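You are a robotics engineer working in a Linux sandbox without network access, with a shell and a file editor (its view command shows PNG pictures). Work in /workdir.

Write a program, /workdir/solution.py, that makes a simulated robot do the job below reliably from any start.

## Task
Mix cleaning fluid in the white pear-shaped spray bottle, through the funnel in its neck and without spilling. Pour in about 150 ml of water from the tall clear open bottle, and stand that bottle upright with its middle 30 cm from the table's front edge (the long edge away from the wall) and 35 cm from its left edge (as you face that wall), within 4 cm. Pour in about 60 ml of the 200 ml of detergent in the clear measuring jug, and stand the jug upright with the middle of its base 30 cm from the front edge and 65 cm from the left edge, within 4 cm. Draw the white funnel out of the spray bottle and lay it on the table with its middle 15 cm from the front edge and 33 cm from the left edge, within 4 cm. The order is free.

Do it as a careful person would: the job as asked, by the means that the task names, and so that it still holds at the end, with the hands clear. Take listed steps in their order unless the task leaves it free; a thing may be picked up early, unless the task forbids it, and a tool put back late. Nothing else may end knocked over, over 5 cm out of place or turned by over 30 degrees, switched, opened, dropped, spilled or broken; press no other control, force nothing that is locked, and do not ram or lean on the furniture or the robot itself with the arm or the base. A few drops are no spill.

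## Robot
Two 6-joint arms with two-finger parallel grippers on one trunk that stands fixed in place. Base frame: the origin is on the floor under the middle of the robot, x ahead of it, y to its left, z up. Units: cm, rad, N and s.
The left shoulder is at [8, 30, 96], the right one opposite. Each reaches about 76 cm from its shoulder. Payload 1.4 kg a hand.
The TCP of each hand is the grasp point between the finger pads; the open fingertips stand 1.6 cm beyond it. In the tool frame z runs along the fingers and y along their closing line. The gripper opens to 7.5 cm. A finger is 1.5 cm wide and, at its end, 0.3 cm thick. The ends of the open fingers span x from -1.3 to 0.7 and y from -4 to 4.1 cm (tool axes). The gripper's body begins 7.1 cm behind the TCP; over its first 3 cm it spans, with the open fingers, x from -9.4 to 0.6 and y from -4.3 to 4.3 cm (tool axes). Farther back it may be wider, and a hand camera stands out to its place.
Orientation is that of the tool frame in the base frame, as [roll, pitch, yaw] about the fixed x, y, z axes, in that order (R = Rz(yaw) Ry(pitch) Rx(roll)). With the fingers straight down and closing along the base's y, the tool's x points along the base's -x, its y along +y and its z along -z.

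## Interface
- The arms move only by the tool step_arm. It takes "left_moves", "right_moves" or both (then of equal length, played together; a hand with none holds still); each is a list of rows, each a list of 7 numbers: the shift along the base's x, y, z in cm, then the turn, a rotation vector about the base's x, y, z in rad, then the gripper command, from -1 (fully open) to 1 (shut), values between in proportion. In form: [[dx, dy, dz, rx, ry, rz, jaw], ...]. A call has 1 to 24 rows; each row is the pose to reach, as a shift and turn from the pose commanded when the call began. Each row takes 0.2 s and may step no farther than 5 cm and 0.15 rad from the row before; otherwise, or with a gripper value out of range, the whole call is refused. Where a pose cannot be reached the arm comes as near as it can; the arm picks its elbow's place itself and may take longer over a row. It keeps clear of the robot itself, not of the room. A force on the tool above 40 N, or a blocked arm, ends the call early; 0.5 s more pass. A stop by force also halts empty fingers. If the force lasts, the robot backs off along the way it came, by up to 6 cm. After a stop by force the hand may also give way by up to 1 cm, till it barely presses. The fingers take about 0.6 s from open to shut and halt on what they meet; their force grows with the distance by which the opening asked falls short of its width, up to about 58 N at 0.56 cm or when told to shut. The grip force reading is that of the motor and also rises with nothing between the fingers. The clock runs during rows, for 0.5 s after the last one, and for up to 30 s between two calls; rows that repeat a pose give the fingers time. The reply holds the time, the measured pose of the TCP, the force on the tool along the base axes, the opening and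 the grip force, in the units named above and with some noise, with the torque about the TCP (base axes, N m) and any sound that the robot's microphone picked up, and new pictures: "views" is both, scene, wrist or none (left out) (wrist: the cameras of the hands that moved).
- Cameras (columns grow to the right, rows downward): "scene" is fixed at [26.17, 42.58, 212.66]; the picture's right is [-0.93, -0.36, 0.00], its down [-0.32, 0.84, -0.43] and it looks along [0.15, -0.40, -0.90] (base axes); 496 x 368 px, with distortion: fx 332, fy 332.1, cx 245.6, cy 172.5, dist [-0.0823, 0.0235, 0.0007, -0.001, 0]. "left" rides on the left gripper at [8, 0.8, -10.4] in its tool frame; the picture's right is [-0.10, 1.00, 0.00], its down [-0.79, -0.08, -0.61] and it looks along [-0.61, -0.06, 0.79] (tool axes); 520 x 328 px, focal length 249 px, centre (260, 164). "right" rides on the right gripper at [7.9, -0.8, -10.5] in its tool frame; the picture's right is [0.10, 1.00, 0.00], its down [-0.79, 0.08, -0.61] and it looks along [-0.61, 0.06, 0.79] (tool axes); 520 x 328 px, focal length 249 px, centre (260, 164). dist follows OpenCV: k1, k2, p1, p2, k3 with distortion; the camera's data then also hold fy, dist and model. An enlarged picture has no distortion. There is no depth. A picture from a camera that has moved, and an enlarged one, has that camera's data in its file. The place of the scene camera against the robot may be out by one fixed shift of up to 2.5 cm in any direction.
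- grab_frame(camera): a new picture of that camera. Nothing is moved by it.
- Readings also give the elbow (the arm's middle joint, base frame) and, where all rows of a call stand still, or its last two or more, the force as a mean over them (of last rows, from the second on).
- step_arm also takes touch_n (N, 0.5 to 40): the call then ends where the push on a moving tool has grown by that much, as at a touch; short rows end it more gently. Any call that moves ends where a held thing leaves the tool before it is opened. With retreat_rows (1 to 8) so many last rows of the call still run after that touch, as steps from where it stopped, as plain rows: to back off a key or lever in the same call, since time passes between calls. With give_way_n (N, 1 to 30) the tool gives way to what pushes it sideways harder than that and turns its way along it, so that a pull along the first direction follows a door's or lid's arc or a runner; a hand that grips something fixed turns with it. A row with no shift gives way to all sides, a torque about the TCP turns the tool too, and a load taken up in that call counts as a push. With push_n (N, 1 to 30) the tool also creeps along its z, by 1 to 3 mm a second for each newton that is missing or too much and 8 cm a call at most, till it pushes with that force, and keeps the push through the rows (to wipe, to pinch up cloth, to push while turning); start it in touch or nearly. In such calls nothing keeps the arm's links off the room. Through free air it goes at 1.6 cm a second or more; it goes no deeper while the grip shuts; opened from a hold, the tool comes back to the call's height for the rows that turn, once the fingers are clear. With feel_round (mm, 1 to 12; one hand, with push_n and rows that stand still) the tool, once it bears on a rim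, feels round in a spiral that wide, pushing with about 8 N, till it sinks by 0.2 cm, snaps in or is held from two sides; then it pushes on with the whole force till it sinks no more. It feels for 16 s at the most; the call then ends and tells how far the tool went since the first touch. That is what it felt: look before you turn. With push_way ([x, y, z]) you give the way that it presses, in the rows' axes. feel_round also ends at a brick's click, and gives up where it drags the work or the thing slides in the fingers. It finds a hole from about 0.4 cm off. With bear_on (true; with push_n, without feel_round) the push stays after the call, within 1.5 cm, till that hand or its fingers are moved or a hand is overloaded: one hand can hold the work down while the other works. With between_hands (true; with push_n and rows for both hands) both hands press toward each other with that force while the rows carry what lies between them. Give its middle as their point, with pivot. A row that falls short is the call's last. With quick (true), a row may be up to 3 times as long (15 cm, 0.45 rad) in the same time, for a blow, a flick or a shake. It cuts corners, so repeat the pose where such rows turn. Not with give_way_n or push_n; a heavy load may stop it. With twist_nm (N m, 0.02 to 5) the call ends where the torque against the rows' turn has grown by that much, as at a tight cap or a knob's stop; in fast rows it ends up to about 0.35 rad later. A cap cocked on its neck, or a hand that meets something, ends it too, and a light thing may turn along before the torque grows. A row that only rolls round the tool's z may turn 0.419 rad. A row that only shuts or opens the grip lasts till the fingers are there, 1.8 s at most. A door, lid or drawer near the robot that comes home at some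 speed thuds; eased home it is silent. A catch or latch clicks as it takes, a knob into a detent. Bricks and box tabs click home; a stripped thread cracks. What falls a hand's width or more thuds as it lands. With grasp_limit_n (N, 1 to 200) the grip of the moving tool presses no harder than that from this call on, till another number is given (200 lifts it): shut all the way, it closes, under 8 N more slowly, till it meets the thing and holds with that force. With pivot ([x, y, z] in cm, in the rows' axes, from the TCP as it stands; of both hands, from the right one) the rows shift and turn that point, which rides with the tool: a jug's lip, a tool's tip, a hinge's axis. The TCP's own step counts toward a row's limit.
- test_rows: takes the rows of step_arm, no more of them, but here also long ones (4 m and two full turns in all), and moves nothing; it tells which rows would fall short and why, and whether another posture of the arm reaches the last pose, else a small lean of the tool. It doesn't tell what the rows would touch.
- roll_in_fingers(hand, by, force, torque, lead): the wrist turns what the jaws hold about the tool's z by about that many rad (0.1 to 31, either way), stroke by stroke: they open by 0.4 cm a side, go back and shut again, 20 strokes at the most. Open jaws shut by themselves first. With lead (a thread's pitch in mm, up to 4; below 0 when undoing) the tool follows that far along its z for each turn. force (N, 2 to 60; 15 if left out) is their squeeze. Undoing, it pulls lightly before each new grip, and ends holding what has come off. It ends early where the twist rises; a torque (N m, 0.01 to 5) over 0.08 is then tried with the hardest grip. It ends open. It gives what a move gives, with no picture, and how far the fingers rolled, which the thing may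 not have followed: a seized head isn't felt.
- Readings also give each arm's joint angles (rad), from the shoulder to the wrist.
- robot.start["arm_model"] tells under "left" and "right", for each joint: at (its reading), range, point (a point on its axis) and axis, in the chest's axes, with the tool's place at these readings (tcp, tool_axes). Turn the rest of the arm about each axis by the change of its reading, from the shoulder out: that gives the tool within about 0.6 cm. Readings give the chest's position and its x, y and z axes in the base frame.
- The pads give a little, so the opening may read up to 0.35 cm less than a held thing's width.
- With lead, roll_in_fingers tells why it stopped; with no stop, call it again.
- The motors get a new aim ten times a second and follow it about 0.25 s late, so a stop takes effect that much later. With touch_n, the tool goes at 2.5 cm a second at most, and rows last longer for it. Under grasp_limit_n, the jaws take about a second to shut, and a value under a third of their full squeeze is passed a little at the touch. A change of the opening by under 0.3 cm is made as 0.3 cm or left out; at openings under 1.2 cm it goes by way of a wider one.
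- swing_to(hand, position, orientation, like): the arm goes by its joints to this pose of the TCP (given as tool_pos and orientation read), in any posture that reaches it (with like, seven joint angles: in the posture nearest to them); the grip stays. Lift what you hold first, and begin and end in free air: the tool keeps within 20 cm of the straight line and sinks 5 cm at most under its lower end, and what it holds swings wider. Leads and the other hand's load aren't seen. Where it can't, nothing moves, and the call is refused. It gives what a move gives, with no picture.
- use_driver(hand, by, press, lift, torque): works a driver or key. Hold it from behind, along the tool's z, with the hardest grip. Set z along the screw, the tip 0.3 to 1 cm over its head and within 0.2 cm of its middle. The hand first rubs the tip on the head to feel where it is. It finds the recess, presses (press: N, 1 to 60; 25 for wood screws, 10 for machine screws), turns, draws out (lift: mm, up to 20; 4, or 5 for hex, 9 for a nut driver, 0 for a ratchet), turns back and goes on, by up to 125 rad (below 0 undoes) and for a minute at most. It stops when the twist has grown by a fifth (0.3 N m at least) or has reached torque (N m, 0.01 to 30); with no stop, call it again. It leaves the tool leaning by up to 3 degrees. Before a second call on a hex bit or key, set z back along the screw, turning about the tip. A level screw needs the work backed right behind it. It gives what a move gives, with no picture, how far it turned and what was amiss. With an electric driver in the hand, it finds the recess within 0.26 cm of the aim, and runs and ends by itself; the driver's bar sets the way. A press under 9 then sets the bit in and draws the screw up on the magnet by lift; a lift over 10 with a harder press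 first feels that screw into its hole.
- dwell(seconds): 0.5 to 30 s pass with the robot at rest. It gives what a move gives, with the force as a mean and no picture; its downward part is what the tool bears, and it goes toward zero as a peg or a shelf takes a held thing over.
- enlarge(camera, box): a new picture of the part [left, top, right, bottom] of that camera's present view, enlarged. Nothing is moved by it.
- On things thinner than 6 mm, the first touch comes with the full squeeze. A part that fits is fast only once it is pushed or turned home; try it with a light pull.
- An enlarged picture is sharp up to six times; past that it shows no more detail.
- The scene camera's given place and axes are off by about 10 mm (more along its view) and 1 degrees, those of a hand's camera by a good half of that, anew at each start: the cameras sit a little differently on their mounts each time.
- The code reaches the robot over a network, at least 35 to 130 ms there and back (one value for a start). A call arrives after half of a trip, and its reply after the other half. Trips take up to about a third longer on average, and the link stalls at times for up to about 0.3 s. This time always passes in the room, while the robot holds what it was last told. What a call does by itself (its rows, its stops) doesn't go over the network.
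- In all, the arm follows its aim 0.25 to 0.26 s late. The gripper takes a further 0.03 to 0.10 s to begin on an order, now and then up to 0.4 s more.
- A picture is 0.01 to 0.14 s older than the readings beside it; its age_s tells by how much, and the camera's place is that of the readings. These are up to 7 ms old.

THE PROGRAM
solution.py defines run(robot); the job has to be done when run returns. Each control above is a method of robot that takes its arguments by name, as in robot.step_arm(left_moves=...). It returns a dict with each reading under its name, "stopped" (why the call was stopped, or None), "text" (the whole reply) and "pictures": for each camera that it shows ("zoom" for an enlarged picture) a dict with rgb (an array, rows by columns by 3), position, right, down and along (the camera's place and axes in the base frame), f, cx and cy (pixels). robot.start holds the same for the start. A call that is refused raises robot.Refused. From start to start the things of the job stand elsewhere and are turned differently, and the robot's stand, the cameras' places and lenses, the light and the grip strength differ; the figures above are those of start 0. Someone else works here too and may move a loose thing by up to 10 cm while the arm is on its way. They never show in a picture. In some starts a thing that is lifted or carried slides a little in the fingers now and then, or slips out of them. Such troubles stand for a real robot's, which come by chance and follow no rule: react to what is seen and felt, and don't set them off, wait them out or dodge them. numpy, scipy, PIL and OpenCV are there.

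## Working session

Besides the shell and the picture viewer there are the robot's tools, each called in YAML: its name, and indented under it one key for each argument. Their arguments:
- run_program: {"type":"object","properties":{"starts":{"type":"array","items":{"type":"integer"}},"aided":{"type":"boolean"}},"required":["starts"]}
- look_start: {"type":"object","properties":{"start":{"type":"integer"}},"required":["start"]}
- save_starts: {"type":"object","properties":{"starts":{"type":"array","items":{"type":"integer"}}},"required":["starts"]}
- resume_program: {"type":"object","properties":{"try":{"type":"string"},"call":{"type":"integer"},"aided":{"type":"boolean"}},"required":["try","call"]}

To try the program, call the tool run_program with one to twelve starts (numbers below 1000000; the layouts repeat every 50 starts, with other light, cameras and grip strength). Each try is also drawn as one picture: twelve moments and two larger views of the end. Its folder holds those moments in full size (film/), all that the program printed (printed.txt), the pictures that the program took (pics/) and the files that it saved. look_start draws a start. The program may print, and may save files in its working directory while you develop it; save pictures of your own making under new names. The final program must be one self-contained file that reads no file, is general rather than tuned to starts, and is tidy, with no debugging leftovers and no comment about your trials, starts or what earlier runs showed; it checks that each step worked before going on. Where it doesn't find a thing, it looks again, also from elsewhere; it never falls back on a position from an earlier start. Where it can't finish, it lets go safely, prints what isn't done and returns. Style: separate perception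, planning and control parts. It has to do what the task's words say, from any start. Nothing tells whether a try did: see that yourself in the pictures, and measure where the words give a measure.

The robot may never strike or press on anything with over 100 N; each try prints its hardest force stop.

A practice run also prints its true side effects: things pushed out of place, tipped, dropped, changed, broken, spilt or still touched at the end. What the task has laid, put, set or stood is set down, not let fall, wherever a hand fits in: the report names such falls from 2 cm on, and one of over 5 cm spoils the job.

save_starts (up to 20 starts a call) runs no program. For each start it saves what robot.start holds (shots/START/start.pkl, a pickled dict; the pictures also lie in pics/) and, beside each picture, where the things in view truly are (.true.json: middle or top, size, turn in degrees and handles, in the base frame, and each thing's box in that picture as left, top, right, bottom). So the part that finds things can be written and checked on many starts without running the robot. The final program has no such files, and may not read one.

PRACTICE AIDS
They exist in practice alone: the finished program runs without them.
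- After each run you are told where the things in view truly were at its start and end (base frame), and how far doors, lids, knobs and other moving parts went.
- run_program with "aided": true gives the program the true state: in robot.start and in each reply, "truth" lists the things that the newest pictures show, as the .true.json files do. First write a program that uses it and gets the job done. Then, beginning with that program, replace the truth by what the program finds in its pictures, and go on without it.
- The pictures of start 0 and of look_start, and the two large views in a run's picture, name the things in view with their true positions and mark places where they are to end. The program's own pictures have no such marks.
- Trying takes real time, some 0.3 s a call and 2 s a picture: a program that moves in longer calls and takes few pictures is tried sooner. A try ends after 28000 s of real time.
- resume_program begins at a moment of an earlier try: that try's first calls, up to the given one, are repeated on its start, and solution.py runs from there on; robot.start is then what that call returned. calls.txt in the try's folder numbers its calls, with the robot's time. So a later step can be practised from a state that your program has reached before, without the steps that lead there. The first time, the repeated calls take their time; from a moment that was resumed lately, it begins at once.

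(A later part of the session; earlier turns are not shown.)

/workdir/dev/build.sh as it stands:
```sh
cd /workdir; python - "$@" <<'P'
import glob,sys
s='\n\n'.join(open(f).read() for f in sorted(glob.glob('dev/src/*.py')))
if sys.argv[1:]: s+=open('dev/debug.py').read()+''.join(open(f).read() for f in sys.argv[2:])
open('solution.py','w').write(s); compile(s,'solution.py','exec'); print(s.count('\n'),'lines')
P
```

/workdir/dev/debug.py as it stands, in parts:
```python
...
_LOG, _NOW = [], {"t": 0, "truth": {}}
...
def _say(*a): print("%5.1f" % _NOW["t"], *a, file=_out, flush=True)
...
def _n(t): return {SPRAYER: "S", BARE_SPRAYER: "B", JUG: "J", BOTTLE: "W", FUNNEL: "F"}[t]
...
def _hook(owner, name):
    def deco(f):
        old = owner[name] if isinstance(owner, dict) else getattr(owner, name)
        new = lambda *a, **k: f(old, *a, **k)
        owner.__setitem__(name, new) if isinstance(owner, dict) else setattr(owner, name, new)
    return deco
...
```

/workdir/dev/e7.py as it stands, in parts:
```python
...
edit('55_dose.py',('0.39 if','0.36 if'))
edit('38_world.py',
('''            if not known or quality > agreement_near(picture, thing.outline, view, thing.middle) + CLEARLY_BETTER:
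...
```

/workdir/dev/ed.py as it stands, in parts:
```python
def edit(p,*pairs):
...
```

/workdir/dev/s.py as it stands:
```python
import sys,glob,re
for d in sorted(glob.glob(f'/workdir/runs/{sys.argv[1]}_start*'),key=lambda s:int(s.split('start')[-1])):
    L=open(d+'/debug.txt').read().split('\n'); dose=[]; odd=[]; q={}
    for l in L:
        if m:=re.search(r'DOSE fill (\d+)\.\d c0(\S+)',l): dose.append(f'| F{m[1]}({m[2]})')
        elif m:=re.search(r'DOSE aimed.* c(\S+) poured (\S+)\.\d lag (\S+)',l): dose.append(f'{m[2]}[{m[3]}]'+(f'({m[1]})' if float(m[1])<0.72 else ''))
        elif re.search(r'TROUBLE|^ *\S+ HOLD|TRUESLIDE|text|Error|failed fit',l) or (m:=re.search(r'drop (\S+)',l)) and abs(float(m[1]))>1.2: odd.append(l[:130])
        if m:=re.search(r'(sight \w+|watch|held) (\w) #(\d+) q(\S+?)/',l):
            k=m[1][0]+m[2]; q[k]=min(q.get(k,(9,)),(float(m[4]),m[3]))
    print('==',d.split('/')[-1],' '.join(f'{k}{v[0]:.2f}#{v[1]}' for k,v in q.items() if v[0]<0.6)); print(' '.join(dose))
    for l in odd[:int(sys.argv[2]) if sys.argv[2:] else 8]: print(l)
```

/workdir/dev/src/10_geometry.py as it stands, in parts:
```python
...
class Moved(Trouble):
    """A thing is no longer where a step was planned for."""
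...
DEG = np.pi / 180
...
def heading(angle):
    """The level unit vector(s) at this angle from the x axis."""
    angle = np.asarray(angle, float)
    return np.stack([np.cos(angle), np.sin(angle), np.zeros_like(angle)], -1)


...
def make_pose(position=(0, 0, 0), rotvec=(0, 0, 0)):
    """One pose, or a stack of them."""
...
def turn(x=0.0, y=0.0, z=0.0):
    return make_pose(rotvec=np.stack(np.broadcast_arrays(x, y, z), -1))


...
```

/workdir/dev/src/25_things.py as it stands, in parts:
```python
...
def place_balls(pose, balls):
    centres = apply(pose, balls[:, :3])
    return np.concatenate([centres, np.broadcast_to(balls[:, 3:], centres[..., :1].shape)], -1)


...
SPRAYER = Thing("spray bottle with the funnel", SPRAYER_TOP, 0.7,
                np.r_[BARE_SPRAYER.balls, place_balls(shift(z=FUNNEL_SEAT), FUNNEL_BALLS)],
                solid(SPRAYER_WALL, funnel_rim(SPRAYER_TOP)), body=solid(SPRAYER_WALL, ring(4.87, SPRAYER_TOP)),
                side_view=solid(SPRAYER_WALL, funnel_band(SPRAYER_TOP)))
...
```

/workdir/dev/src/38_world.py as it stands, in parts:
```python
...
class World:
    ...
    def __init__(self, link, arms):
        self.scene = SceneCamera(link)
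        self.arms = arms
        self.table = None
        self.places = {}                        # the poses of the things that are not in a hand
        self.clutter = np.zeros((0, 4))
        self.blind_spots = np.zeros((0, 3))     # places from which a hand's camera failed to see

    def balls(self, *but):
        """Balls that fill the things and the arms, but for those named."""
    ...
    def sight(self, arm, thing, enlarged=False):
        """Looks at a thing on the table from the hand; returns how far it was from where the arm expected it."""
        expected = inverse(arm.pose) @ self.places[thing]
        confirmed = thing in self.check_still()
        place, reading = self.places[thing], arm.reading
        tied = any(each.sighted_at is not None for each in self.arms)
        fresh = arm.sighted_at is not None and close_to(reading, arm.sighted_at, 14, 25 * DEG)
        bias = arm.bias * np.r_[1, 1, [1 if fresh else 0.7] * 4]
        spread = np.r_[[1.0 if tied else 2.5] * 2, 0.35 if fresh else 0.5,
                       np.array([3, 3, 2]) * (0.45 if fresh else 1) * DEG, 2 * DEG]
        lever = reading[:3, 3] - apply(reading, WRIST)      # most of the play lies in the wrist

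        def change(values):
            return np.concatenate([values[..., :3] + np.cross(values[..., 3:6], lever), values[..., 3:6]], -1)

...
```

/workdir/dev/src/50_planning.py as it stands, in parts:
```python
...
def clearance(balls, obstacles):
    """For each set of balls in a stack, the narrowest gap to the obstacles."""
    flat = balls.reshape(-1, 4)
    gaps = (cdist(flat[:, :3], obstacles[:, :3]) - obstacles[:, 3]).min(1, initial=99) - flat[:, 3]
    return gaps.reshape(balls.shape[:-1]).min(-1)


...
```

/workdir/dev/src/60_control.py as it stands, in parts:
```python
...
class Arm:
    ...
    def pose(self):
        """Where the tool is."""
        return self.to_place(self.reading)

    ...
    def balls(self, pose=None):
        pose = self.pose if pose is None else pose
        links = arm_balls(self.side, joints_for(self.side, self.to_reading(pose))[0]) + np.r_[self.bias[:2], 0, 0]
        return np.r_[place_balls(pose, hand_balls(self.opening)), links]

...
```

```bash
cd /workdir && python dev/s.py 033 4 | cut -c1-200; cat > dev/x_move.py <<'P'

# ---- belief shifts: as if a thing had stood elsewhere and was moved while the arm is on its way ----
_done = set()
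def _inject(world, thing, key):
    if key in _done: return
    _done.add(key)
    rng = _NOW.setdefault("rng", np.random.default_rng(int(abs(world.scene.pose[0, 3]) * 1e4)))
    for _ in range(200):
        d = rng.uniform(4, 10) * heading(rng.uniform(0, 7))
        p = make_pose(d) @ world.places[thing] @ turn(z=rng.normal(0, 12 * DEG))
        if clearance(place_balls(p, thing.balls), world.balls(thing)) > 2 and p[0, 3] > world.table[0, 3] + 8 and p[0, 3] < 58: break
    world.places[thing] = p; _say("INJECT", key, d); print("inject", key, d.round(1))
@_hook(globals(), "plan_vessel")
def _(old, world, vessel, *a):
    _inject(world, vessel, _n(vessel)); return old(world, vessel, *a)
@_hook(globals(), "draw_choices")
def _(old, world, *a):
    _inject(world, SPRAYER, "draw"); return old(world, *a)
@_hook(globals(), "plan_pour")
def _(old, world, arm, vessel, *a):
    if arm.held: _inject(world, SPRAYER, "pour" + _n(vessel))
    return old(world, arm, vessel, *a)
@_hook(Dose, "note_level")
def _(old, self, volume):
    p = self.last_pour; old(self, volume)
    if p: self.fill = self.volume + self.amount
P
bash dev/build.sh dev dev/x_move.py
```

```text
== 033_start28 sS0.57#5 sJ0.46#39
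| F278(.90) 16[1.0] 104[0.3] 128[0.2] 153[-0.0] | F208(.96) 9[0.5] 24[0.9] 42[0.9] 53[1.0] 57[1.3]
 35.5   text: ['stopped in row 11 (left hand): the arm was blocked; the commanded pose is now the measured one']
 54.4   TRUESLIDE W [-2.1  2.   0.2] 5.56 5.56 tilt 44.4/41 err [ 0.  -0.3  0.6]
 60.3   TRUESLIDE W [ 2.1 -1.7 -0.1] 5.56 5.56 tilt 0.9/3 err [0.6 0.  0. ]
 68.2   TRUESLIDE W [-2.4  1.9  0.2] 5.56 5.56 tilt 44.5/45 err [0.7 0.2 0. ]
== 033_start36 sS0.58#5 sJ0.58#38
| F266(.90) 17[1.1] 94[1.0] 132[0.9] 149[0.7] | F204(.98) 20[-1.5] 41[-2.0] 51[-1.6] 56[-1.3]
== 033_start37 sS0.59#59 sJ0.56#36
| F270(.91) 40[-0.3] 125[-0.6] 157[-1.0] | F206(.98) 16[-0.7] 30[-0.0] 49[-0.3] 56[0.0] 59[0.3]
== 033_start38 sJ0.52#42 wJ0.56#48
| F266(.93) 36[-0.1] 99[0.0] 120[0.6] | F203(.97) 10[0.3] 26[0.7] 44[0.6] 53[0.8] 57[1.0]
193.3 HOLD [0.  1.1 0.3] [0. 0. 0.] tilt 44.4/45 err [ 0.4 -0.  -0.1]
193.3 TROUBLE the water bottle slid in the fingers
389.4 HOLD [-0.  -0.1  1.9] [0. 0. 0.] tilt 3.3/6 err [-0.6 -0.7 -0.9]
427.9 TROUBLE the measuring jug has moved
== 033_start39 sS0.43#59 wW0.44#15 sJ0.43#36 hF0.52#62
| F267(.90) 20[1.1] 89[1.1] 138[0.7] 159[0.5] | F199(.99) 18[-1.1] 30[0.1] 47[0.2] 55[0.6] 62[0.3]
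2378 lines
```

run_program:
  starts: [51,54,57,60,63,66]
  aided: true

```text
start 51: the program ran to its end; ended at 301 s after 259 calls; force stops 0; side effects: none; picture: runs/034_start51/film.png
truly, at the start (base frame, cm): water bottle middle [53.9, 24.0, 103.4], turned 62.0 degrees; spray bottle middle [55.0, -1.5, 100.2], turned 12.0 degrees; brown table top [74.5, -15.0, 92.0], turned -90.0 degrees; measuring jug middle [56.3, -32.2, 99.2], turned 80.0 degrees; funnel middle [54.1, -1.7, 109.4], turned 12.0 degrees; spray head middle [65.3, -42.0, 93.5], turned to -0.0 degrees (shut 0.0, open 360.0)
truly, at the end (base frame, cm): water bottle middle [64.8, 9.4, 103.4], turned 31.0 degrees; spray bottle middle [55.0, -1.5, 100.2], turned 12.0 degrees; brown table top [74.5, -15.0, 92.0], turned -90.0 degrees; measuring jug middle [62.7, -19.3, 99.2], turned 137.0 degrees; funnel middle [49.6, 11.7, 94.1], turned -50.0 degrees; spray head middle [65.3, -42.0, 93.5], turned to -0.0 degrees (shut 0.0, open 360.0); spray head collar middle [68.1, -39.6, 93.8], turned 130.0 degrees; spray nozzle middle [67.7, -46.2, 93.0], turned to 90.0 degrees (shut 0.0, open 180.0)
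truly, parts that move: spray head turns from 0 (shut) to 360 (open) degrees: -0 at the start, -0 to -0 on the way, -0 at the end; spray nozzle turns from 0 (shut) to 180 (open) degrees: 90 at the start, 90 to 90 on the way, 90 at the end; dip tube turns from 0 (shut) to 60 (open) degrees: 0 at the start, -0.4 to 0 on the way, -0.4 at the end; dip tube turns from 0 (shut) to 60 (open) degrees: -0 at the start, -0 to -0 on the way, -0 at the end; dip tube turns from 0 (shut) to 60 (open) degrees: 0 at the start, 0 to 0 on the way, 0 at the end; spray head trigger turns from 0 (shut) to 20 (open) degrees: -0 at the start, -0 to -0 on the way, -0 at the end; dip tube turns from 0 (shut) to 60 (open) degrees: -0.4 at the start, -0.4 to -0.4 on the way, -0.4 at the end
inject W [ 5.2 -6.1  0. ]
Trying again, as the water bottle has moved.
inject pourW [ 1.5 -6.   0. ]
inject J [-2.4  7.6  0. ]
Trying again, as the measuring jug has moved.
inject pourJ [-6.7 -7.4  0. ]
inject draw [-6.3  0.1  0. ]
Trying again, as the spray bottle with the funnel has moved.
Poured about 150 ml of water.
Poured about 60 ml of detergent.
All done.

start 54: the program ran to its end; ended at 381 s after 359 calls; force stops 0; side effects: none; picture: runs/034_start54/film.png
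truly, at the start (base frame, cm): water bottle middle [55.0, 19.2, 103.4], turned -164.0 degrees; spray bottle middle [55.0, -1.9, 100.2], turned -1.0 degrees; brown table top [74.5, -15.0, 92.0], turned -90.0 degrees; measuring jug middle [52.8, -36.6, 99.2], turned 96.0 degrees; funnel middle [54.1, -1.9, 109.4], turned -1.0 degrees; spray head middle [65.3, -42.0, 93.5], turned to -0.0 degrees (shut 0.0, open 360.0)
truly, at the end (base frame, cm): water bottle middle [64.7, 10.0, 103.4], turned -168.0 degrees; spray bottle middle [55.3, -2.1, 100.2], turned -2.0 degrees; brown table top [74.5, -15.0, 92.0], turned -90.0 degrees; measuring jug middle [63.6, -19.2, 99.2], turned 143.0 degrees; funnel middle [49.4, 11.4, 94.2], turned 47.0 degrees; spray head middle [65.3, -42.0, 93.5], turned to -0.0 degrees (shut 0.0, open 360.0); spray head collar middle [68.1, -39.6, 93.8], turned 130.0 degrees; spray nozzle middle [67.7, -46.2, 93.0], turned to 90.0 degrees (shut 0.0, open 180.0)
truly, parts that move: spray head turns from 0 (shut) to 360 (open) degrees: -0 at the start, -0 to -0 on the way, -0 at the end; spray nozzle turns from 0 (shut) to 180 (open) degrees: 90 at the start, 90 to 90 on the way, 90 at the end; spray head trigger turns from 0 (shut) to 20 (open) degrees: -0 at the start, -0 to -0 on the way, -0 at the end; dip tube turns from 0 (shut) to 60 (open) degrees: -0.4 at the start, -0.4 to -0.4 on the way, -0.4 at the end; dip tube turns from 0 (shut) to 60 (open) degrees: -0.4 at the start, -0.4 to -0.4 on the way, -0.4 at the end; dip tube turns from 0 (shut) to 60 (open) degrees: 0 at the start, 0 to 0 on the way, 0 at the end; dip tube turns from 0 (shut) to 60 (open) degrees: -0.6 at the start, -0.6 to -0.6 on the way, -0.6 at the end; dip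 tube turns from 0 (shut) to 60 (open) degrees: -0 at the start, -0 to -0 on the way, -0 at the end
inject W [-2.1 -8.   0. ]
inject pourW [-9.  -2.9  0. ]
Trying again, as the water bottle slid in the fingers.
Trying again, as the left hand does not see the water bottle.
inject J [-6.5 -0.   0. ]
Trying again, as the measuring jug has moved.
inject pourJ [-4.6 -7.3  0. ]
inject draw [-3.7  2.6  0. ]
Trying again, as the spray bottle with the funnel has moved.
Poured about 150 ml of water.
Poured about 60 ml of detergent.
All done.

start 57: the program ran to its end; ended at 321 s after 280 calls; force stops 0; side effects: none; picture: runs/034_start57/film.png
truly, at the start (base frame, cm): water bottle middle [54.2, 15.6, 103.4], turned -175.0 degrees; spray bottle middle [57.0, -3.7, 100.2], turned -98.0 degrees; brown table top [74.5, -15.0, 92.0], turned -90.0 degrees; measuring jug middle [52.6, -32.2, 99.2], turned 88.0 degrees; funnel middle [57.1, -2.8, 109.4], turned -98.0 degrees; spray head middle [65.3, -42.0, 93.5], turned to -0.0 degrees (shut 0.0, open 360.0)
truly, at the end (base frame, cm): water bottle middle [64.0, 9.2, 103.4], turned 165.0 degrees; spray bottle middle [57.0, -3.6, 100.2], turned -95.0 degrees; measuring jug middle [63.0, -19.1, 99.2], turned 134.0 degrees; funnel middle [49.1, 10.9, 94.1], turned -41.0 degrees; spray head middle [65.3, -42.0, 93.5], turned to -0.0 degrees (shut 0.0, open 360.0); spray head collar middle [68.1, -39.6, 93.8], turned 130.0 degrees
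truly, parts that move: spray head turns from 0 (shut) to 360 (open) degrees: -0 at the start, -0 to -0 on the way, -0 at the end; spray head trigger turns from 0 (shut) to 20 (open) degrees: -0 at the start, -0 to -0 on the way, -0 at the end; spray nozzle turns from 0 (shut) to 180 (open) degrees: 90 at the start, 90 to 90 on the way, 90 at the end; dip tube turns from 0 (shut) to 60 (open) degrees: -0.4 at the start, -0.4 to -0.4 on the way, -0.4 at the end; dip tube turns from 0 (shut) to 60 (open) degrees: 0 at the start, 0 to 0 on the way, 0 at the end; dip tube turns from 0 (shut) to 60 (open) degrees: -0 at the start, -0 to -0 on the way, -0 at the end
inject W [-4.8 -1.3  0. ]
Trying again, as the water bottle has moved.
inject pourW [0.8 7.  0. ]
inject J [-5.4 -0.5  0. ]
Trying again, as the measuring jug has moved.
inject pourJ [-6.  2.  0.]
inject draw [-6.3  5.1  0. ]
Trying again, as the spray bottle with the funnel has moved.
Poured about 150 ml of water.
Poured about 60 ml of detergent.
All done.

start 60: the program ran to its end; ended at 331 s after 292 calls; force stops 0; side effects: none; picture: runs/034_start60/film.png
truly, at the start (base frame, cm): water bottle middle [48.4, 23.6, 103.4], turned -21.0 degrees; spray bottle middle [50.0, 1.0, 100.2], turned -90.0 degrees; brown table top [69.5, -10.0, 92.0], turned -90.0 degrees; measuring jug middle [42.9, -17.2, 99.2], turned 175.0 degrees; funnel middle [50.0, 1.9, 109.4], turned -90.0 degrees; spray head middle [60.3, -37.0, 93.5], turned to -0.0 degrees (shut 0.0, open 360.0); spray head collar middle [63.1, -34.6, 93.8], turned 130.0 degrees; spray head trigger middle [64.6, -38.3, 93.4], turned to -0.0 degrees (shut 0.0, open 20.0)
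truly, at the end (base frame, cm): water bottle middle [58.9, 15.3, 103.4], turned -32.0 degrees; spray bottle middle [49.7, 1.0, 100.2], turned -86.0 degrees; brown table top [69.5, -10.0, 92.0], turned -90.0 degrees; measuring jug middle [59.8, -17.4, 99.2], turned -64.0 degrees; funnel middle [44.7, 16.6, 94.2], turned -25.0 degrees; spray head middle [60.3, -37.0, 93.5], turned to -0.0 degrees (shut 0.0, open 360.0); spray head collar middle [63.1, -34.6, 93.8], turned 130.0 degrees; spray head trigger middle [64.6, -38.3, 93.4], turned to -0.0 degrees (shut 0.0, open 20.0)
truly, parts that move: spray head turns from 0 (shut) to 360 (open) degrees: -0 at the start, -0 to -0 on the way, -0 at the end; spray head trigger turns from 0 (shut) to 20 (open) degrees: -0 at the start, -0 to -0 on the way, -0 at the end; spray nozzle turns from 0 (shut) to 180 (open) degrees: 90 at the start, 90 to 90 on the way, 90 at the end; dip tube turns from 0 (shut) to 60 (open) degrees: -0.4 at the start, -0.4 to -0.4 on the way, -0.4 at the end; dip tube turns from 0 (shut) to 60 (open) degrees: -0 at the start, -0 to -0 on the way, -0 at the end; dip tube turns from 0 (shut) to 60 (open) degrees: -0 at the start, -0 to -0 on the way, -0 at the end; dip tube turns from 0 (shut) to 60 (open) degrees: -0 at the start, -0.6 to -0 on the way, -0.6 at the end
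inject W [-3.1  6.6  0. ]
Trying again, as the water bottle has moved.
inject pourW [ 4.5 -7.7  0. ]
inject J [7.5 2.7 0. ]
Trying again, as the measuring jug has moved.
inject pourJ [-7.4  3.6  0. ]
inject draw [ 3.6 -4.   0. ]
Trying again, as the left hand does not see the spray bottle with the funnel.
Poured about 150 ml of water.
Poured about 60 ml of detergent.
All done.

start 63: the program ran to its end; ended at 320 s after 268 calls; force stops 0; side effects: none; picture: runs/034_start63/film.png
truly, at the start (base frame, cm): water bottle middle [52.7, 8.6, 103.4], turned -132.0 degrees; spray bottle middle [55.0, -4.0, 100.2], turned -90.0 degrees; brown table top [74.5, -15.0, 92.0], turned -90.0 degrees; measuring jug middle [56.0, -26.4, 99.2], turned 98.0 degrees; funnel middle [55.0, -3.1, 109.4], turned -90.0 degrees; spray head middle [65.3, -42.0, 93.5], turned to -0.0 degrees (shut 0.0, open 360.0); spray nozzle middle [67.7, -46.2, 93.0], turned to 90.0 degrees (shut 0.0, open 180.0)
truly, at the end (base frame, cm): water bottle middle [64.0, 9.2, 103.4], turned -135.0 degrees; spray bottle middle [55.4, -4.3, 100.2], turned -87.0 degrees; brown table top [74.5, -15.0, 92.0], turned -90.0 degrees; measuring jug middle [63.2, -18.7, 99.2], turned 139.0 degrees; funnel middle [49.8, 10.6, 94.2], turned -101.0 degrees; spray head middle [65.3, -42.0, 93.5], turned to -0.0 degrees (shut 0.0, open 360.0); spray head collar middle [68.1, -39.6, 93.8], turned 130.0 degrees; spray nozzle middle [67.7, -46.2, 93.0], turned to 90.0 degrees (shut 0.0, open 180.0); spray head trigger middle [69.6, -43.3, 93.4], turned to -0.0 degrees (shut 0.0, open 20.0)
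truly, parts that move: spray head turns from 0 (shut) to 360 (open) degrees: -0 at the start, -0 to -0 on the way, -0 at the end; spray nozzle turns from 0 (shut) to 180 (open) degrees: 90 at the start, 90 to 90 on the way, 90 at the end; spray head trigger turns from 0 (shut) to 20 (open) degrees: -0 at the start, -0 to -0 on the way, -0 at the end; dip tube turns from 0 (shut) to 60 (open) degrees: -0 at the start, -0 to -0 on the way, -0 at the end; dip tube turns from 0 (shut) to 60 (open) degrees: -0 at the start, -0 to -0 on the way, -0 at the end; dip tube turns from 0 (shut) to 60 (open) degrees: -0.4 at the start, -0.4 to -0.4 on the way, -0.4 at the end; dip tube turns from 0 (shut) to 60 (open) degrees: 0 at the start, 0 to 0 on the way, 0 at the end; dip tube turns from 0 (shut) to 60 (open) degrees: -0.6 at the start, -0.6 to -0.6 on the way, -0.6 at the end
inject W [-3.2  6.6  0. ]
Trying again, as the water bottle has moved.
inject pourW [-1.7 -4.   0. ]
inject J [-7.3 -2.8  0. ]
Trying again, as the measuring jug has moved.
inject pourJ [-9.8 -0.4  0. ]
inject draw [-8.1 -2.4  0. ]
Trying again, as the spray bottle with the funnel has moved.
Poured about 150 ml of water.
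Poured about 60 ml of detergent.
All done.

start 66: the program ran to its end; ended at 314 s after 313 calls; force stops 0; side effects: none; picture: runs/034_start66/film.png
truly, at the start (base frame, cm): water bottle middle [51.7, 11.4, 103.4], turned 51.0 degrees; spray bottle middle [52.7, -0.5, 100.2], turned 4.0 degrees; brown table top [74.5, -15.0, 92.0], turned -90.0 degrees; measuring jug middle [57.0, -21.9, 99.2], turned -5.0 degrees; funnel middle [51.8, -0.6, 109.4], turned 4.0 degrees; spray head middle [65.3, -42.0, 93.5], turned to -0.0 degrees (shut 0.0, open 360.0)
truly, at the end (base frame, cm): water bottle middle [64.2, 9.6, 103.4], turned 41.0 degrees; spray bottle middle [52.7, -0.5, 100.2], turned 4.0 degrees; brown table top [74.5, -15.0, 92.0], turned -90.0 degrees; measuring jug middle [64.3, -21.6, 99.2], turned -74.0 degrees; funnel middle [48.4, 11.7, 94.2], turned 37.0 degrees; spray head middle [65.3, -42.0, 93.5], turned to -0.0 degrees (shut 0.0, open 360.0); spray head collar middle [68.1, -39.6, 93.8], turned 130.0 degrees
truly, parts that move: spray head turns from 0 (shut) to 360 (open) degrees: -0 at the start, -0 to -0 on the way, -0 at the end; spray head trigger turns from 0 (shut) to 20 (open) degrees: -0 at the start, -0 to -0 on the way, -0 at the end; spray nozzle turns from 0 (shut) to 180 (open) degrees: 90 at the start, 90 to 90 on the way, 90 at the end; dip tube turns from 0 (shut) to 60 (open) degrees: -0 at the start, -0 to -0 on the way, -0 at the end; dip tube turns from 0 (shut) to 60 (open) degrees: 0 at the start, 0 to 0 on the way, 0 at the end; dip tube turns from 0 (shut) to 60 (open) degrees: -0.6 at the start, -0.6 to -0 on the way, -0 at the end; dip tube turns from 0 (shut) to 60 (open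) degrees: -0.4 at the start, -0.4 to -0.4 on the way, -0.4 at the end; dip tube turns from 0 (shut) to 60 (open) degrees: -0 at the start, -0 to -0 on the way, -0 at the end
inject W [2.9 5.3 0. ]
Trying again, as the water bottle has moved.
inject pourW [-4.3 -1.4  0. ]
inject J [-5.5  6.9  0. ]
Trying again, as the measuring jug has moved.
inject pourJ [-3.2 -3.7  0. ]
inject draw [-2.2 -4.4  0. ]
Trying again, as the spray bottle with the funnel has moved.
Poured about 150 ml of water.
Poured about 60 ml of detergent.
All done.
```

```bash
cd /workdir; head -60 runs/034_start54/debug.txt | grep -v TRUESLIDE | cut -c1-190; python dev/s.py 034 0 | grep ==
```

```text
  3.4 calibrate left q0.98 [-0.4 -0.1  0.2] [-0.5 -0.2  0.5]
  8.0 calibrate right q0.96 [-0.2 -0.1  0.3] [-0.2 -0.6 -0.1]
  8.0   scene: S q0.94 [ 21.   -46.44] yaw 179 
  8.0   scene: J q0.91 [ 18.87 -82.4 ] yaw -84 
  8.0   scene: W q0.64 [ 20.93 -25.42] yaw 0 
  8.0 INJECT W [-2.06 -7.97  0.  ]
  8.0 plan handle the water bottle left cost 1.5 [ 55.6  11.  103.7] az-21 pitch11
 14.1   weak scene fit W [57.18 11.47] q0.30 #0
 14.1 sight left W #1 q0.70/0.70/-0.06 surprise 7.74 bias [-0.7 -6.7 -0.2] [-2.1  1.8 -1.7]
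 16.6   weak scene fit W [57.17 11.48] q0.30 #2
 16.6 sight left W #3 q0.72/0.72/0.72 surprise 0.56 bias [-0.7 -6.8 -0.1] [-2.3  1.8 -1.8]
 20.2   weak scene fit W [57.12 12.17] q0.31 #4
 20.2 sight left W #5 q0.84/0.84/0.82 surprise 0.60 bias [-0.7 -6.9 -0.1] [-2.8  1.6 -1.9]
 23.7   weak scene fit W [56.71 14.51] q0.18 #6
 23.7 sight left W #7 q0.83/0.83/0.84 surprise 0.22 bias [-0.6 -6.9 -0.2] [-2.9  1.4 -2. ]
 29.0   weak scene fit W [56.69 14.4 ] q0.32 #8
 30.8 shut left W 5.57 [ 55.3  11.9 103.9] az-20 pitch10 off [-0.1  0.1  0.2] [0.3 0.  0.3] trim [ 0.2 -0.2  0.2] [-0.2 -0.2 -0. ]
 33.6   lead 4.5 [ 0.5 -0.3  4.4] [-1.2 -7.  -0.2] friction 1.1
 33.6 drop 0.6 foot believed 94.1 true [93.8, 116.9] #9
 33.6 INJECT pourW [-9.04 -2.91  0.  ]
 36.2 stance [-96. -18.] eye [ 29. -29. 109.]
 41.4   weak scene fit S [46.66 -4.27] q0.08 #10
 41.4   scene: S q0.91 [ 21.01 -46.44] yaw -168 MOVED [9.  2.9 0. ] [ 0.   0.  19.8] #11
 41.4   scene: S q0.91 [ 21.01 -46.44] yaw -168 MOVED [9.  2.9 0. ] [ 0.   0.  19.8] #12
 41.4 TROUBLE the spray bottle with the funnel has moved
 52.0 stance [-88. -18.] eye [ 44. -26. 109.]
 57.3 sight right S #13 q0.42/0.40/0.06 surprise 3.57 bias [ 0.9 -3.7 -0.5] [-0.9  0.5  2.3]
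 57.3 TROUBLE the right hand does not see the water bottle
 57.3   failed fit #14 q0.33/0.33/0.06
 61.9   scene: S q0.94 [ 21.   -46.44] yaw 179 MOVED [-0.  0.  0.] [  0.    0.  -11.2] #15
 61.9 TROUBLE the spray bottle with the funnel has moved
 73.0 stance [-96. -18.] eye [ 39. -26. 109.]
 78.1 TROUBLE the spray bottle with the funnel is not where it was
 86.7 stance [-96. -18.] eye [ 39. -26. 109.]
 91.8 sight right S #17 q0.77/0.77/0.76 surprise 0.23 bias [ 3.  -0.9 -0.4] [0.  0.9 2.9]
 91.8 TROUBLE the right hand does not see the water bottle
 91.8   failed fit #18 q0.25/0.25/0.76
 96.6 watch W #20 q0.38/0.31/0.09 in tool [ 3.5 -0.4 -0.8] [ 0.   0.7 -0.2] tilt 44.7/45 err [-2.5 -7.1  0.2]
 96.6 HOLD [0.  0.  3.3] [0. 0. 0.] tilt 44.7/45 err [-2.3 -4.7 -2.2]
 96.6 TROUBLE the water bottle slid in the fingers
114.3   move left [ 55.9  18.8 107.1] az-17 pitch10 miss [-0.7  0.3 -2.5] [1.1 4.8 0.1] load [0.]
114.3 HOLD [-0.   0.2 -2.5] [0. 0. 0.] tilt 4.9/5 err [-2.7 -7.  -0.8]
115.9 let go left [ 55.2  12.  104. ] az-19 pitch12 miss [-0.3  0.2 -0.5] [0.4 1.6 0. ] trim [ 0. -0.  0.] [-0. -0. -0.] [92.0, 115.1]
117.1    sprang [ 0.1 -0.   0.3] [-0.3 -0.8 -0. ]
122.0   weak scene fit W [56.7  13.34] q0.27 #21
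122.0   weak scene fit W [56.74 11.81] q0.27 #22
122.0   scene: W q0.62 [ 20.5  -25.17] yaw 0 MOVED [2.1 7.4 0. ] [  0.    0.  110.2] #23
122.0 plan handle the water bottle left cost 1.4 [ 57.2  19.3 103.7] az-9 pitch11
126.4 TROUBLE the left hand does not see the water bottle
126.4   failed fit #24 q0.23/0.23/0.92
129.5 INJECT J [-6.48 -0.05  0.  ]
129.5 plan handle the measuring jug right cost 2.9 [ 50.8 -28.6 100.7] az-13 pitch19
132.2   weak scene fit J [ 50.58 -39.54] q0.11 #25
132.2   scene: J q0.92 [ 18.87 -82.4 ] yaw -84 MOVED [6.5 0.  0. ] [ 0.   0.  19.3] #26
132.2   scene: J q0.92 [ 18.87 -82.4 ] yaw -84 MOVED [6.5 0.  0. ] [ 0.   0.  19.3] #27
132.2 TROUBLE the measuring jug has moved
135.8 plan handle the measuring jug right cost 2.9 [ 54.1 -28.3 100.7] az5 pitch19
138.4 sight right J #28 q0.65/0.65/0.25 surprise 1.58 bias [ 1.5 -0.7 -0.4] [-1.2  0.2  1.9]
141.4 sight right J #29 q0.58/0.58/0.48 surprise 0.37 bias [ 1.5 -0.3 -0.5] [-1.4  0.   2.1]
144.8 sight right J #30 q0.63/0.63/0.55 surprise 0.32 bias [ 1.4 -0.1 -0.5] [-1.4  0.5  2.2]
== 034_start51 sS0.56#44 wW0.43#22 sJ0.55#29 wJ0.55#36 hF0.58#47
== 034_start54 sS0.37#35 wW0.38#20 sJ0.58#29 wJ0.57#36 hF0.53#68
== 034_start57 sS0.45#11 wW0.57#14 wJ0.43#37
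== 034_start60 sS0.54#55 sJ0.58#31 wJ0.53#41
== 034_start63 sS0.51#45 wW0.55#24 sJ0.57#28 wJ0.40#36 hF0.53#49
== 034_start66 sS0.59#52 wW0.47#23 sJ0.52#34 wJ0.50#43 hF0.55#55
```

```bash
cd /workdir && for f in runs/02[5-9]_start*/debug.txt runs/03[23]_start*/debug.txt; do grep -m1 -B1 " sight " $f | tr '\n' ' ' | sed -E 's/.*(weak scene fit W[^#]*|plan handle).* sight (left|right) (.) #[0-9]+ q[^ ]+ /\1 \3 /' | cut -c1-100; done | head -50
```

```text
plan handle J surprise 2.09 bias [-0.4  1.5 -1.5] [-4.9  4.2  1.2] 
plan handle J surprise 2.09 bias [-0.4  1.5 -1.5] [-4.9  4.2  1.3] 
plan handle W surprise 2.94 bias [-1.4  2.3  0.1] [-0.9  2.5  0.6] 
plan handle W surprise 2.84 bias [-2.2  1.1  0.2] [1.3 1.1 0.3] 
plan handle W surprise 1.53 bias [ 1.6 -0.9 -0.1] [ 0.4  2.6 -0.2] 
plan handle W surprise 3.54 bias [ 3.8 -0.5 -0.5] [4.9 3.1 0.3] 
plan handle W surprise 2.19 bias [-0.2 -0.1 -0.4] [-0.5  5.2 -0. ] 
plan handle W surprise 1.69 bias [-1.1 -1.2  0.4] [ 1.   0.2 -0.5] 
plan handle W surprise 2.42 bias [-0.4  1.1 -0.1] [4.1 1.6 0.4] 
plan handle W surprise 3.65 bias [-2.   2.5  0.1] [0.6 1.5 0.7] 
plan handle W surprise 1.66 bias [-1.1 -1.2  0.3] [ 1.   0.4 -0.5] 
plan handle W surprise 2.41 bias [-0.4  1.1 -0.1] [4.1 1.8 0.4] 
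plan handle W surprise 3.41 bias [1.8 2.7 0.4] [-0.7 -0.1  1.1] 
plan handle W surprise 1.65 bias [ 0.9 -1.1  0.7] [ 4.6 -1.6 -0.4] 
plan handle W surprise 2.90 bias [0.4 2.4 0.5] [1.1 0.  0.9] 
plan handle W surprise 2.77 bias [-0.3 -0.6  1.2] [ 0.1 -5.1 -0.2] 
plan handle W surprise 4.15 bias [ 1.4  2.  -0.9] [3.4 7.3 0.9] 
plan handle W surprise 0.76 bias [-0.1 -0.2  0.3] [-1.4  1.4 -0.1] 
plan handle W surprise 0.51 bias [ 0.7 -0.3  0.3] [0.1 1.1 0. ] 
plan handle W surprise 1.94 bias [ 0.3 -0.2 -0.5] [ 3.6  4.1 -0. ] 
plan handle W surprise 2.22 bias [-1.5  1.2  1. ] [-2.6 -3.6  0.4] 
plan handle W surprise 3.17 bias [-1.5 -0.9  1. ] [-3.3 -5.6 -0.4] 
plan handle W surprise 1.64 bias [-1.2 -1.2  0.2] [ 0.9 -0.2 -0.5] 
plan handle W surprise 5.22 bias [ 1.3  2.1 -2.2] [3.7 7.5 0.7] 
plan handle W surprise 0.76 bias [-0.1 -0.3  0.1] [-1.6  0.9  0. ] 
plan handle W surprise 3.17 bias [-1.5 -0.9  1.4] [-3.  -4.3 -0.2] 
plan handle W surprise 2.99 bias [ 0.7  1.6 -0.8] [3.4 3.4 0.3] 
plan handle W surprise 2.13 bias [ 0.9  1.6 -0.4] [0.6 2.2 0.5] 
plan handle W surprise 5.30 bias [ 1.3  2.2 -2.2] [3.7 7.5 0.7] 
plan handle W surprise 2.67 bias [ 1.1  2.1 -0.3] [0.8 1.6 0.6] 
plan handle W surprise 2.85 bias [-0.4 -0.3 -1.2] [ 1.4  4.7 -0.1] 
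plan handle W surprise 2.58 bias [-0.8  2.1  0. ] [0.8 0.4 0.5] 
plan handle W surprise 3.12 bias [-0.1  3.2  0.6] [-2.2 -1.1  1. ] 
```

```bash
cd /workdir/dev && python - <<'P'
from ed import edit
edit('38_world.py',('''        fresh = arm.sighted_at is not None and close_to''','''        if not (tied or confirmed or self.doubted):     # the first look cannot tell a moved thing from a bias
            self.doubted = True
            raise Moved(f"the scene camera does not show the {thing.name} where it was")
        fresh = arm.sighted_at is not None and close_to'''),
('''from which a hand's camera failed to see
''','''from which a hand's camera failed to see
        self.doubted = False                    # whether the first look from a hand has been put off once
'''))
P
cat src/30_vision.py src/36_handcam.py src/32_gauge.py
```

```text
# ----------------------------------------------------------------------------------------------
# Perception: fitting outlines to pictures
# ----------------------------------------------------------------------------------------------


class Picture:
    """An undistorted picture, its pinhole camera and its edges."""

    def __init__(self, rgb, focal, centre):
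        self.rgb = np.asarray(rgb, np.float32)
        self.focal = focal
        self.centre = np.asarray(centre, float)
        self.hidden = np.zeros(self.rgb.shape[:2], np.uint8)
        smooth = cv2.GaussianBlur(self.rgb, (0, 0), 0.9)
        dx, dy = (cv2.Sobel(smooth, cv2.CV_32F, a, 1 - a, scale=1 / 8) for a in (1, 0))
        self.tensor = np.stack([(dx * dx).sum(2), (dx * dy).sum(2), (dy * dy).sum(2)], -1)
        self.grain = float(np.median(self.tensor[::3, ::3, 0] + self.tensor[::3, ::3, 2])) + 0.05
        self._fields = {}

    def project(self, points):
        """Pixels of points given in the camera's frame."""
        return self.centre + self.focal * points[..., :2] / np.maximum(points[..., 2:], 0.1)

    def shows(self, pixels):
        rows, columns = self.hidden.shape
        x, y = np.rint(pixels[..., 0]).astype(int), np.rint(pixels[..., 1]).astype(int)
        inside = (x > 2) & (x < columns - 3) & (y > 2) & (y < rows - 3)
        return inside & (self.hidden[y * inside, x * inside] == 0)

    def hide(self, corners, margin):
        """Leaves out of all fits what lies behind a convex body, given in the camera's frame."""
        hull = cv2.convexHull(np.rint(np.clip(self.project(corners), -9000, 9000)).astype(np.int32))
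        cv2.fillConvexPoly(self.hidden, hull, 1)
        cv2.polylines(self.hidden, [hull], True, 1, 2 * margin)

    def hide_balls(self, balls):
        """Leaves out of all fits what lies behind balls, given in the camera's frame."""
        balls = balls[balls[:, 2] > 1.5 * balls[:, 3]]
        for pixel, radius in zip(self.project(balls[:, :3]), self.focal * balls[:, 3] / balls[:, 2]):
            cv2.circle(self.hidden, (int(pixel[0]), int(pixel[1])), int(radius), 1, -1)

    def field(self, blur):
        """Edge directions as vectors of twice the angle, of length near 1 on any clear edge."""
        if blur not in self._fields:
            xx, xy, yy = np.moveaxis(cv2.GaussianBlur(self.tensor, (0, 0), 0.6), -1, 0)
            field = np.stack([xx - yy, 2 * xy], -1) / (xx + yy + 5 * self.grain)[..., None]
            self._fields[blur] = cv2.GaussianBlur(field, (0, 0), blur) if blur else field
        return self._fields[blur]


def sample(image, pixels):
    """The image's values at pixels of shape (n, m, 2)."""
    pixels = pixels.astype(np.float32)
    return cv2.remap(image, pixels[..., 0], pixels[..., 1], cv2.INTER_LINEAR, borderMode=cv2.BORDER_REPLICATE)


def trace(picture, poses, points, tangents):
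    """Pixels and normals of edge points, for poses of the thing in the camera's frame."""
    pixels = picture.project(apply(poses, points))
    along = unit(picture.project(apply(poses, points + 0.05 * tangents)) - pixels)
    return pixels, along[..., ::-1] * [1, -1]


def agreement(picture, outline, poses, blur=0):
    """For each of some nearby poses in the camera's frame, the share (to 1) of the outline that lies on edges."""
    points, tangents = outline(inverse(poses[::len(poses) // 50 + 1])[:, :3, 3].mean(0))
    if blur:
        points, tangents = points[::2], tangents[::2]
    scores = []
    for part in np.array_split(poses, len(poses) // 1500 + 1):
        pixels, normals = trace(picture, part, points, tangents)
        field = sample(picture.field(blur), pixels)
        x, y = normals[..., 0], normals[..., 1]
        match = np.maximum(field[..., 0] * (x * x - y * y) + field[..., 1] * 2 * x * y, -0.3)
        shown = picture.shows(pixels)
        scores.append((match * shown).mean(1) / (0.9 * shown.mean(1) + 0.1))
    return np.concatenate(scores)


def nearest_edges(picture, pixels, normals, reach):
    """How far along each normal the likeliest edge lies, and how much it is to be trusted."""
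    steps = np.arange(-reach - 1, reach + 1.25, 0.5)
    probes = pixels[:, None] + steps[:, None] * normals[:, None]
    aside = (normals[:, ::-1] * [1.5, -1.5])[:, None]
    xx, xy, yy = np.moveaxis(sum(sample(picture.tensor, probes + k * aside) for k in (-1, 0, 1)) / 3, -1, 0)
    x, y = normals[:, :1], normals[:, 1:]
    across = np.maximum(xx * x * x + 2 * xy * x * y + yy * y * y, 0)
    trust = np.maximum(2 * across - xx - yy, 0) / (xx + yy + 5 * picture.grain)
    strength = ndimage.gaussian_filter1d(np.sqrt(across), 0.8, axis=1)
    before, at, after = strength[:, :-2], strength[:, 1:-1], strength[:, 2:]
    steps, trust = steps[1:-1], trust[:, 1:-1] * ((at >= before) & (at > after))
    best = np.arange(len(pixels)), (trust * at ** 0.25 * np.exp(-(steps / reach) ** 2)).argmax(1)
    fraction = (after - before)[best] / np.maximum((2 * at - before - after)[best], 1e-6) / 4
    return steps[best[1]] + np.clip(fraction, -0.25, 0.25), trust[best] ** 2 * picture.shows(pixels)


def refine(picture, outline, pose_of, start, spread, reaches=(8, 5, 3, 2, 2)):
    """Pulls an outline onto the edges of a picture.

    pose_of maps unknowns to the outline's pose in the camera's frame; they are expected within
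    their spread of zero. Returns the unknowns and the agreement reached.
    """
    values, spread = np.array(start, float), np.asarray(spread, float)
    for reach in reaches:
        pose = pose_of(values)
        points, tangents = outline(inverse(pose)[:3, 3])
        pixels, normals = trace(picture, pose, points, tangents)
        offsets, trust = nearest_edges(picture, pixels, normals, reach)
        varied = picture.project(apply(pose_of(values + 0.01 * np.diag(spread)), points))
        slopes = dot(varied - pixels, normals) / 0.01
        step = np.zeros(len(values))
        for _ in range(4):
            weights = trust / (1 + ((step @ slopes - offsets) / (0.4 * reach)) ** 2) / (1.5 + 0.3 * reach) ** 2
            weighted = slopes * weights
            step = np.linalg.solve(weighted @ slopes.T + np.eye(len(values)), weighted @ offsets - values / spread)
        values += step * spread
    return values, agreement(picture, outline, pose_of(values)[None])[0]


def agreement_near(picture, outline, view, centre):
    """The agreement of an outline at this pose in the camera's frame, give or take a little."""
    return refine(picture, outline, lambda step: view @ nudge(step, centre), np.zeros(6),
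                  [0.12] * 3 + [0.4 * DEG] * 3, (4, 3, 2))[1]


def share_shown(picture, outline, view):
    """How much of an outline, at this pose in the camera's frame, is neither hidden nor out of the picture."""
    return picture.shows(picture.project(apply(view, outline(inverse(view)[:3, 3])[0]))).mean()


def best_apart(scores, places, count, distance):
    """Indices of the best scores whose places lie at least this far from each other."""
    scores, chosen = scores.copy(), []
    while len(chosen) < count and np.isfinite(scores.max()):
        chosen.append(scores.argmax())
        scores[np.linalg.norm(places - places[chosen[-1]], axis=1) < distance] = -np.inf
    return chosen


def fit(picture, outline, pose_of, spread, count=8000):
    """Like refine, but first searches all over the spread for where to start, more closely where that is promising."""
    rng = np.random.default_rng(0)
    draws = np.r_[np.zeros((1, len(spread))), rng.normal(0, 1.2, (count, len(spread)))]
    promise = agreement(picture, outline, pose_of(draws * spread), 6) - 0.0004 * dot(draws, draws)
    draws = np.r_[draws, rng.normal(np.repeat(draws[np.argsort(-promise)[:40]], 100, 0), 0.3)]
    poses = pose_of(draws * spread)
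    scores = agreement(picture, outline, poses, 2.5) - 0.001 * dot(draws, draws)
    middle = outline(inverse(poses[0])[:3, 3])[0].mean(0)
    fits = [refine(picture, outline, pose_of, draws[index] * spread, spread, (10, 7, 5, 3, 2, 2))
            for index in best_apart(scores, apply(poses, middle), 6, 0.6)]
    return max(fits, key=lambda each: each[1] - 0.004 * np.sum((each[0] / spread) ** 2))


def find_on_table(picture, camera, thing, spots):
    """The best place for the thing, at rest on one of these (x, y) spots, and how well it fits."""
    view, eye = inverse(camera), camera[:3, 3]
    blocks = np.unique((spots - spots.min(0)) // 16, axis=0, return_inverse=True)[1].ravel()
    groups = [shift(*spots[blocks == block].T, TABLE_HEIGHT) @ rest
              for block in range(blocks.max() + 1) for rest in thing.rests]
    scores = np.concatenate([agreement(picture, thing.body, view @ group, 1.5) for group in groups])
    places = np.concatenate(groups)

    def settle(place, outline, reaches):
        middle = apply(place, thing.middle)
        values, quality = refine(picture, outline, lambda step: view @ nudge(step, middle) @ place,
                                 np.zeros(6), [3, 3, 0.25, 0.6 * DEG, 0.6 * DEG, 20 * DEG], reaches)
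        ray = middle + values[:3] - eye
        return nudge(np.r_[values[:3] - ray * values[2] / ray[2], 0, 0, values[5]], middle) @ place, quality

    fits = []
    for index in best_apart(scores, places[:, :3, 3], 8, 1.2):
        place, quality = settle(places[index], thing.body, (6, 4, 2))
        if not thing.round:
            turned = place @ turn(z=np.arange(0, 360, 3) * DEG)
            marks = [agreement(picture, thing.outline, view @ each[None], 1)[0] for each in turned]
            place, quality = settle(turned[np.argmax(marks)], thing.outline, (4, 3, 2))
        quality *= min(1.0, 2 * share_shown(picture, thing.outline, view @ place))
        fits.append((place, quality))
        if quality > 0.75:
            break
    return max(fits, key=lambda each: each[1])
# ----------------------------------------------------------------------------------------------
# Perception: the hand cameras
# ----------------------------------------------------------------------------------------------


def reading_pose(reply, side):
    pose = make_pose(reply[side + "_tool_pos"])
    pose[:3, :3] = Rotation.from_euler("xyz", reply[side + "_orientation"]).as_matrix()
    return pose


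class HandCamera:
    """The camera on a hand. The fingers that it sees tell where it really sits."""

    def __init__(self, link, side):
        self.link, self.side = link, side
        self.data = link.start["pictures"][side]
        self.mount = inverse(reading_pose(link.start, side)) @ camera_pose(self.data)
        self.latest = None

    def _take(self, box=None):
        if box is None:
            return as_picture(self.link.call("grab_frame", camera=self.side)["pictures"][self.side])
        return as_picture(self.link.call("enlarge", camera=self.side, box=box)["pictures"]["zoom"])

    def calibrate(self):
        """Fits the mount to the open fingers, seen against something light; tells whether that worked."""
        given = self.mount
        values, quality = fit(self._take(), finger_outline(self.side),
                              lambda step: inverse(nudge(step, given[:3, 3]) @ given), [0.6] * 3 + [0.4 * DEG] * 3)
        if quality > 0.6:
            self.mount = nudge(values, given[:3, 3]) @ given
        return quality > 0.6

    def _mask(self, picture, opening):
        for corners in gripper_blocks(opening):
            picture.hide(apply(inverse(self.mount), corners), int(4 * picture.focal / self.data["f"]))
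        return picture

    def covers(self, points):
        """Which points, given in the tool's frame, would be in view past the open fingers."""
        picture = self._mask(as_picture(self.data), FULL_OPENING)
        return picture.shows(picture.project(apply(inverse(self.mount), points)))

    def look(self, opening, box=None):
        """A picture, or an enlarged part of one, with the gripper left out."""
        self.latest = self._mask(self._take(box), opening)
        return self.latest

    def close_up(self, opening, balls):
        """An enlarged picture of balls given in the camera's frame."""
        size = np.array(self.data["rgb"].shape[1::-1])
        reaches = 1.3 * balls[:, 3:] + 0.8
        corners = np.r_[balls[:, :2] - reaches, balls[:, :2] + reaches]
        pixels = [self.data["cx"], self.data["cy"]] + self.data["f"] * corners / np.tile(balls[:, 2:3], (2, 1))
        part = size * min(1.0, (np.ptp(pixels, axis=0) / size).max())
        corner = np.clip((pixels.min(0) + pixels.max(0) - part) / 2, 0, size - part)
        return self.look(opening, [int(value) for value in np.r_[corner, corner + part]])
def without_print(picture, width):
    """The picture's shades (as logarithms) without strokes and glints of up to this many pixels across."""
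    brush = cv2.getStructuringElement(cv2.MORPH_ELLIPSE, (int(width) | 1,) * 2)
    shades = np.log(cv2.GaussianBlur(picture.rgb.mean(2), (0, 0), 0.8) + 5)
    return cv2.morphologyEx(cv2.morphologyEx(shades, cv2.MORPH_CLOSE, brush), cv2.MORPH_OPEN, brush)


def read_gauge(picture, vessel, view, up, expected, doubt):
    """How much the vessel holds, and how clearly (to 1) that shows: the picture darkens at the liquid's upper edge.

    view is the vessel's pose in the camera's frame; up is given in the vessel's frame.
    """
    step, eye = 0.025, inverse(view)[:3, 3]
    low, high = (vessel.filled(max(expected + 3 * side * doubt, 20), up)[-1] for side in (-1, 1))
    offsets = span((high - low) @ up / 2 + 0.5, step)
    middle = vessel.waterlines((low + high) @ up / 2, up)[0].mean(0)
    shades = without_print(picture, 0.4 * picture.focal / np.linalg.norm(eye - middle))
    readings = []
    for lean in make_pose(rotvec=span(5 * DEG, 1 * DEG)[:, None] * unit(eye - middle)):
        normal = apply(lean, up)
        levels = middle @ normal + offsets
        lines = vessel.waterlines(levels, normal)
        pixels = picture.project(apply(view, lines))
        facing = dot(np.cross(np.gradient(lines, axis=1), normal), unit(eye - lines))
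        widths = np.maximum(facing * np.sign(levels - eye @ normal)[:, None], 0)
        shown = widths * picture.shows(pixels)
        strip = sample(shades, pixels)
        sharp, broad = (ndimage.gaussian_filter1d(strip, blur, axis=0, order=1) * blur for blur in (3, 12))
        rise = (np.tanh(sharp / 0.03) + np.tanh(broad / 0.04)) / 2
        clearness = (rise * shown).sum(1) / (0.7 * shown.sum(1) + 0.3 * widths.sum(1) + 1e-6)
        volumes = np.interp(levels, levels[::8], [vessel.volume_under(level, normal) for level in levels[::8]])
        merits = clearness - 0.02 * ((volumes - expected) / doubt) ** 2
        readings.append(np.c_[merits, volumes, clearness])
    merits, volumes, clearness = np.concatenate(readings).T
    best = merits.argmax()
    weights = np.exp((merits - merits[best]) / 0.03) * (np.abs(volumes - volumes[best]) < 8)
    return float(np.average(volumes, weights=weights)), float(clearness[best])
```

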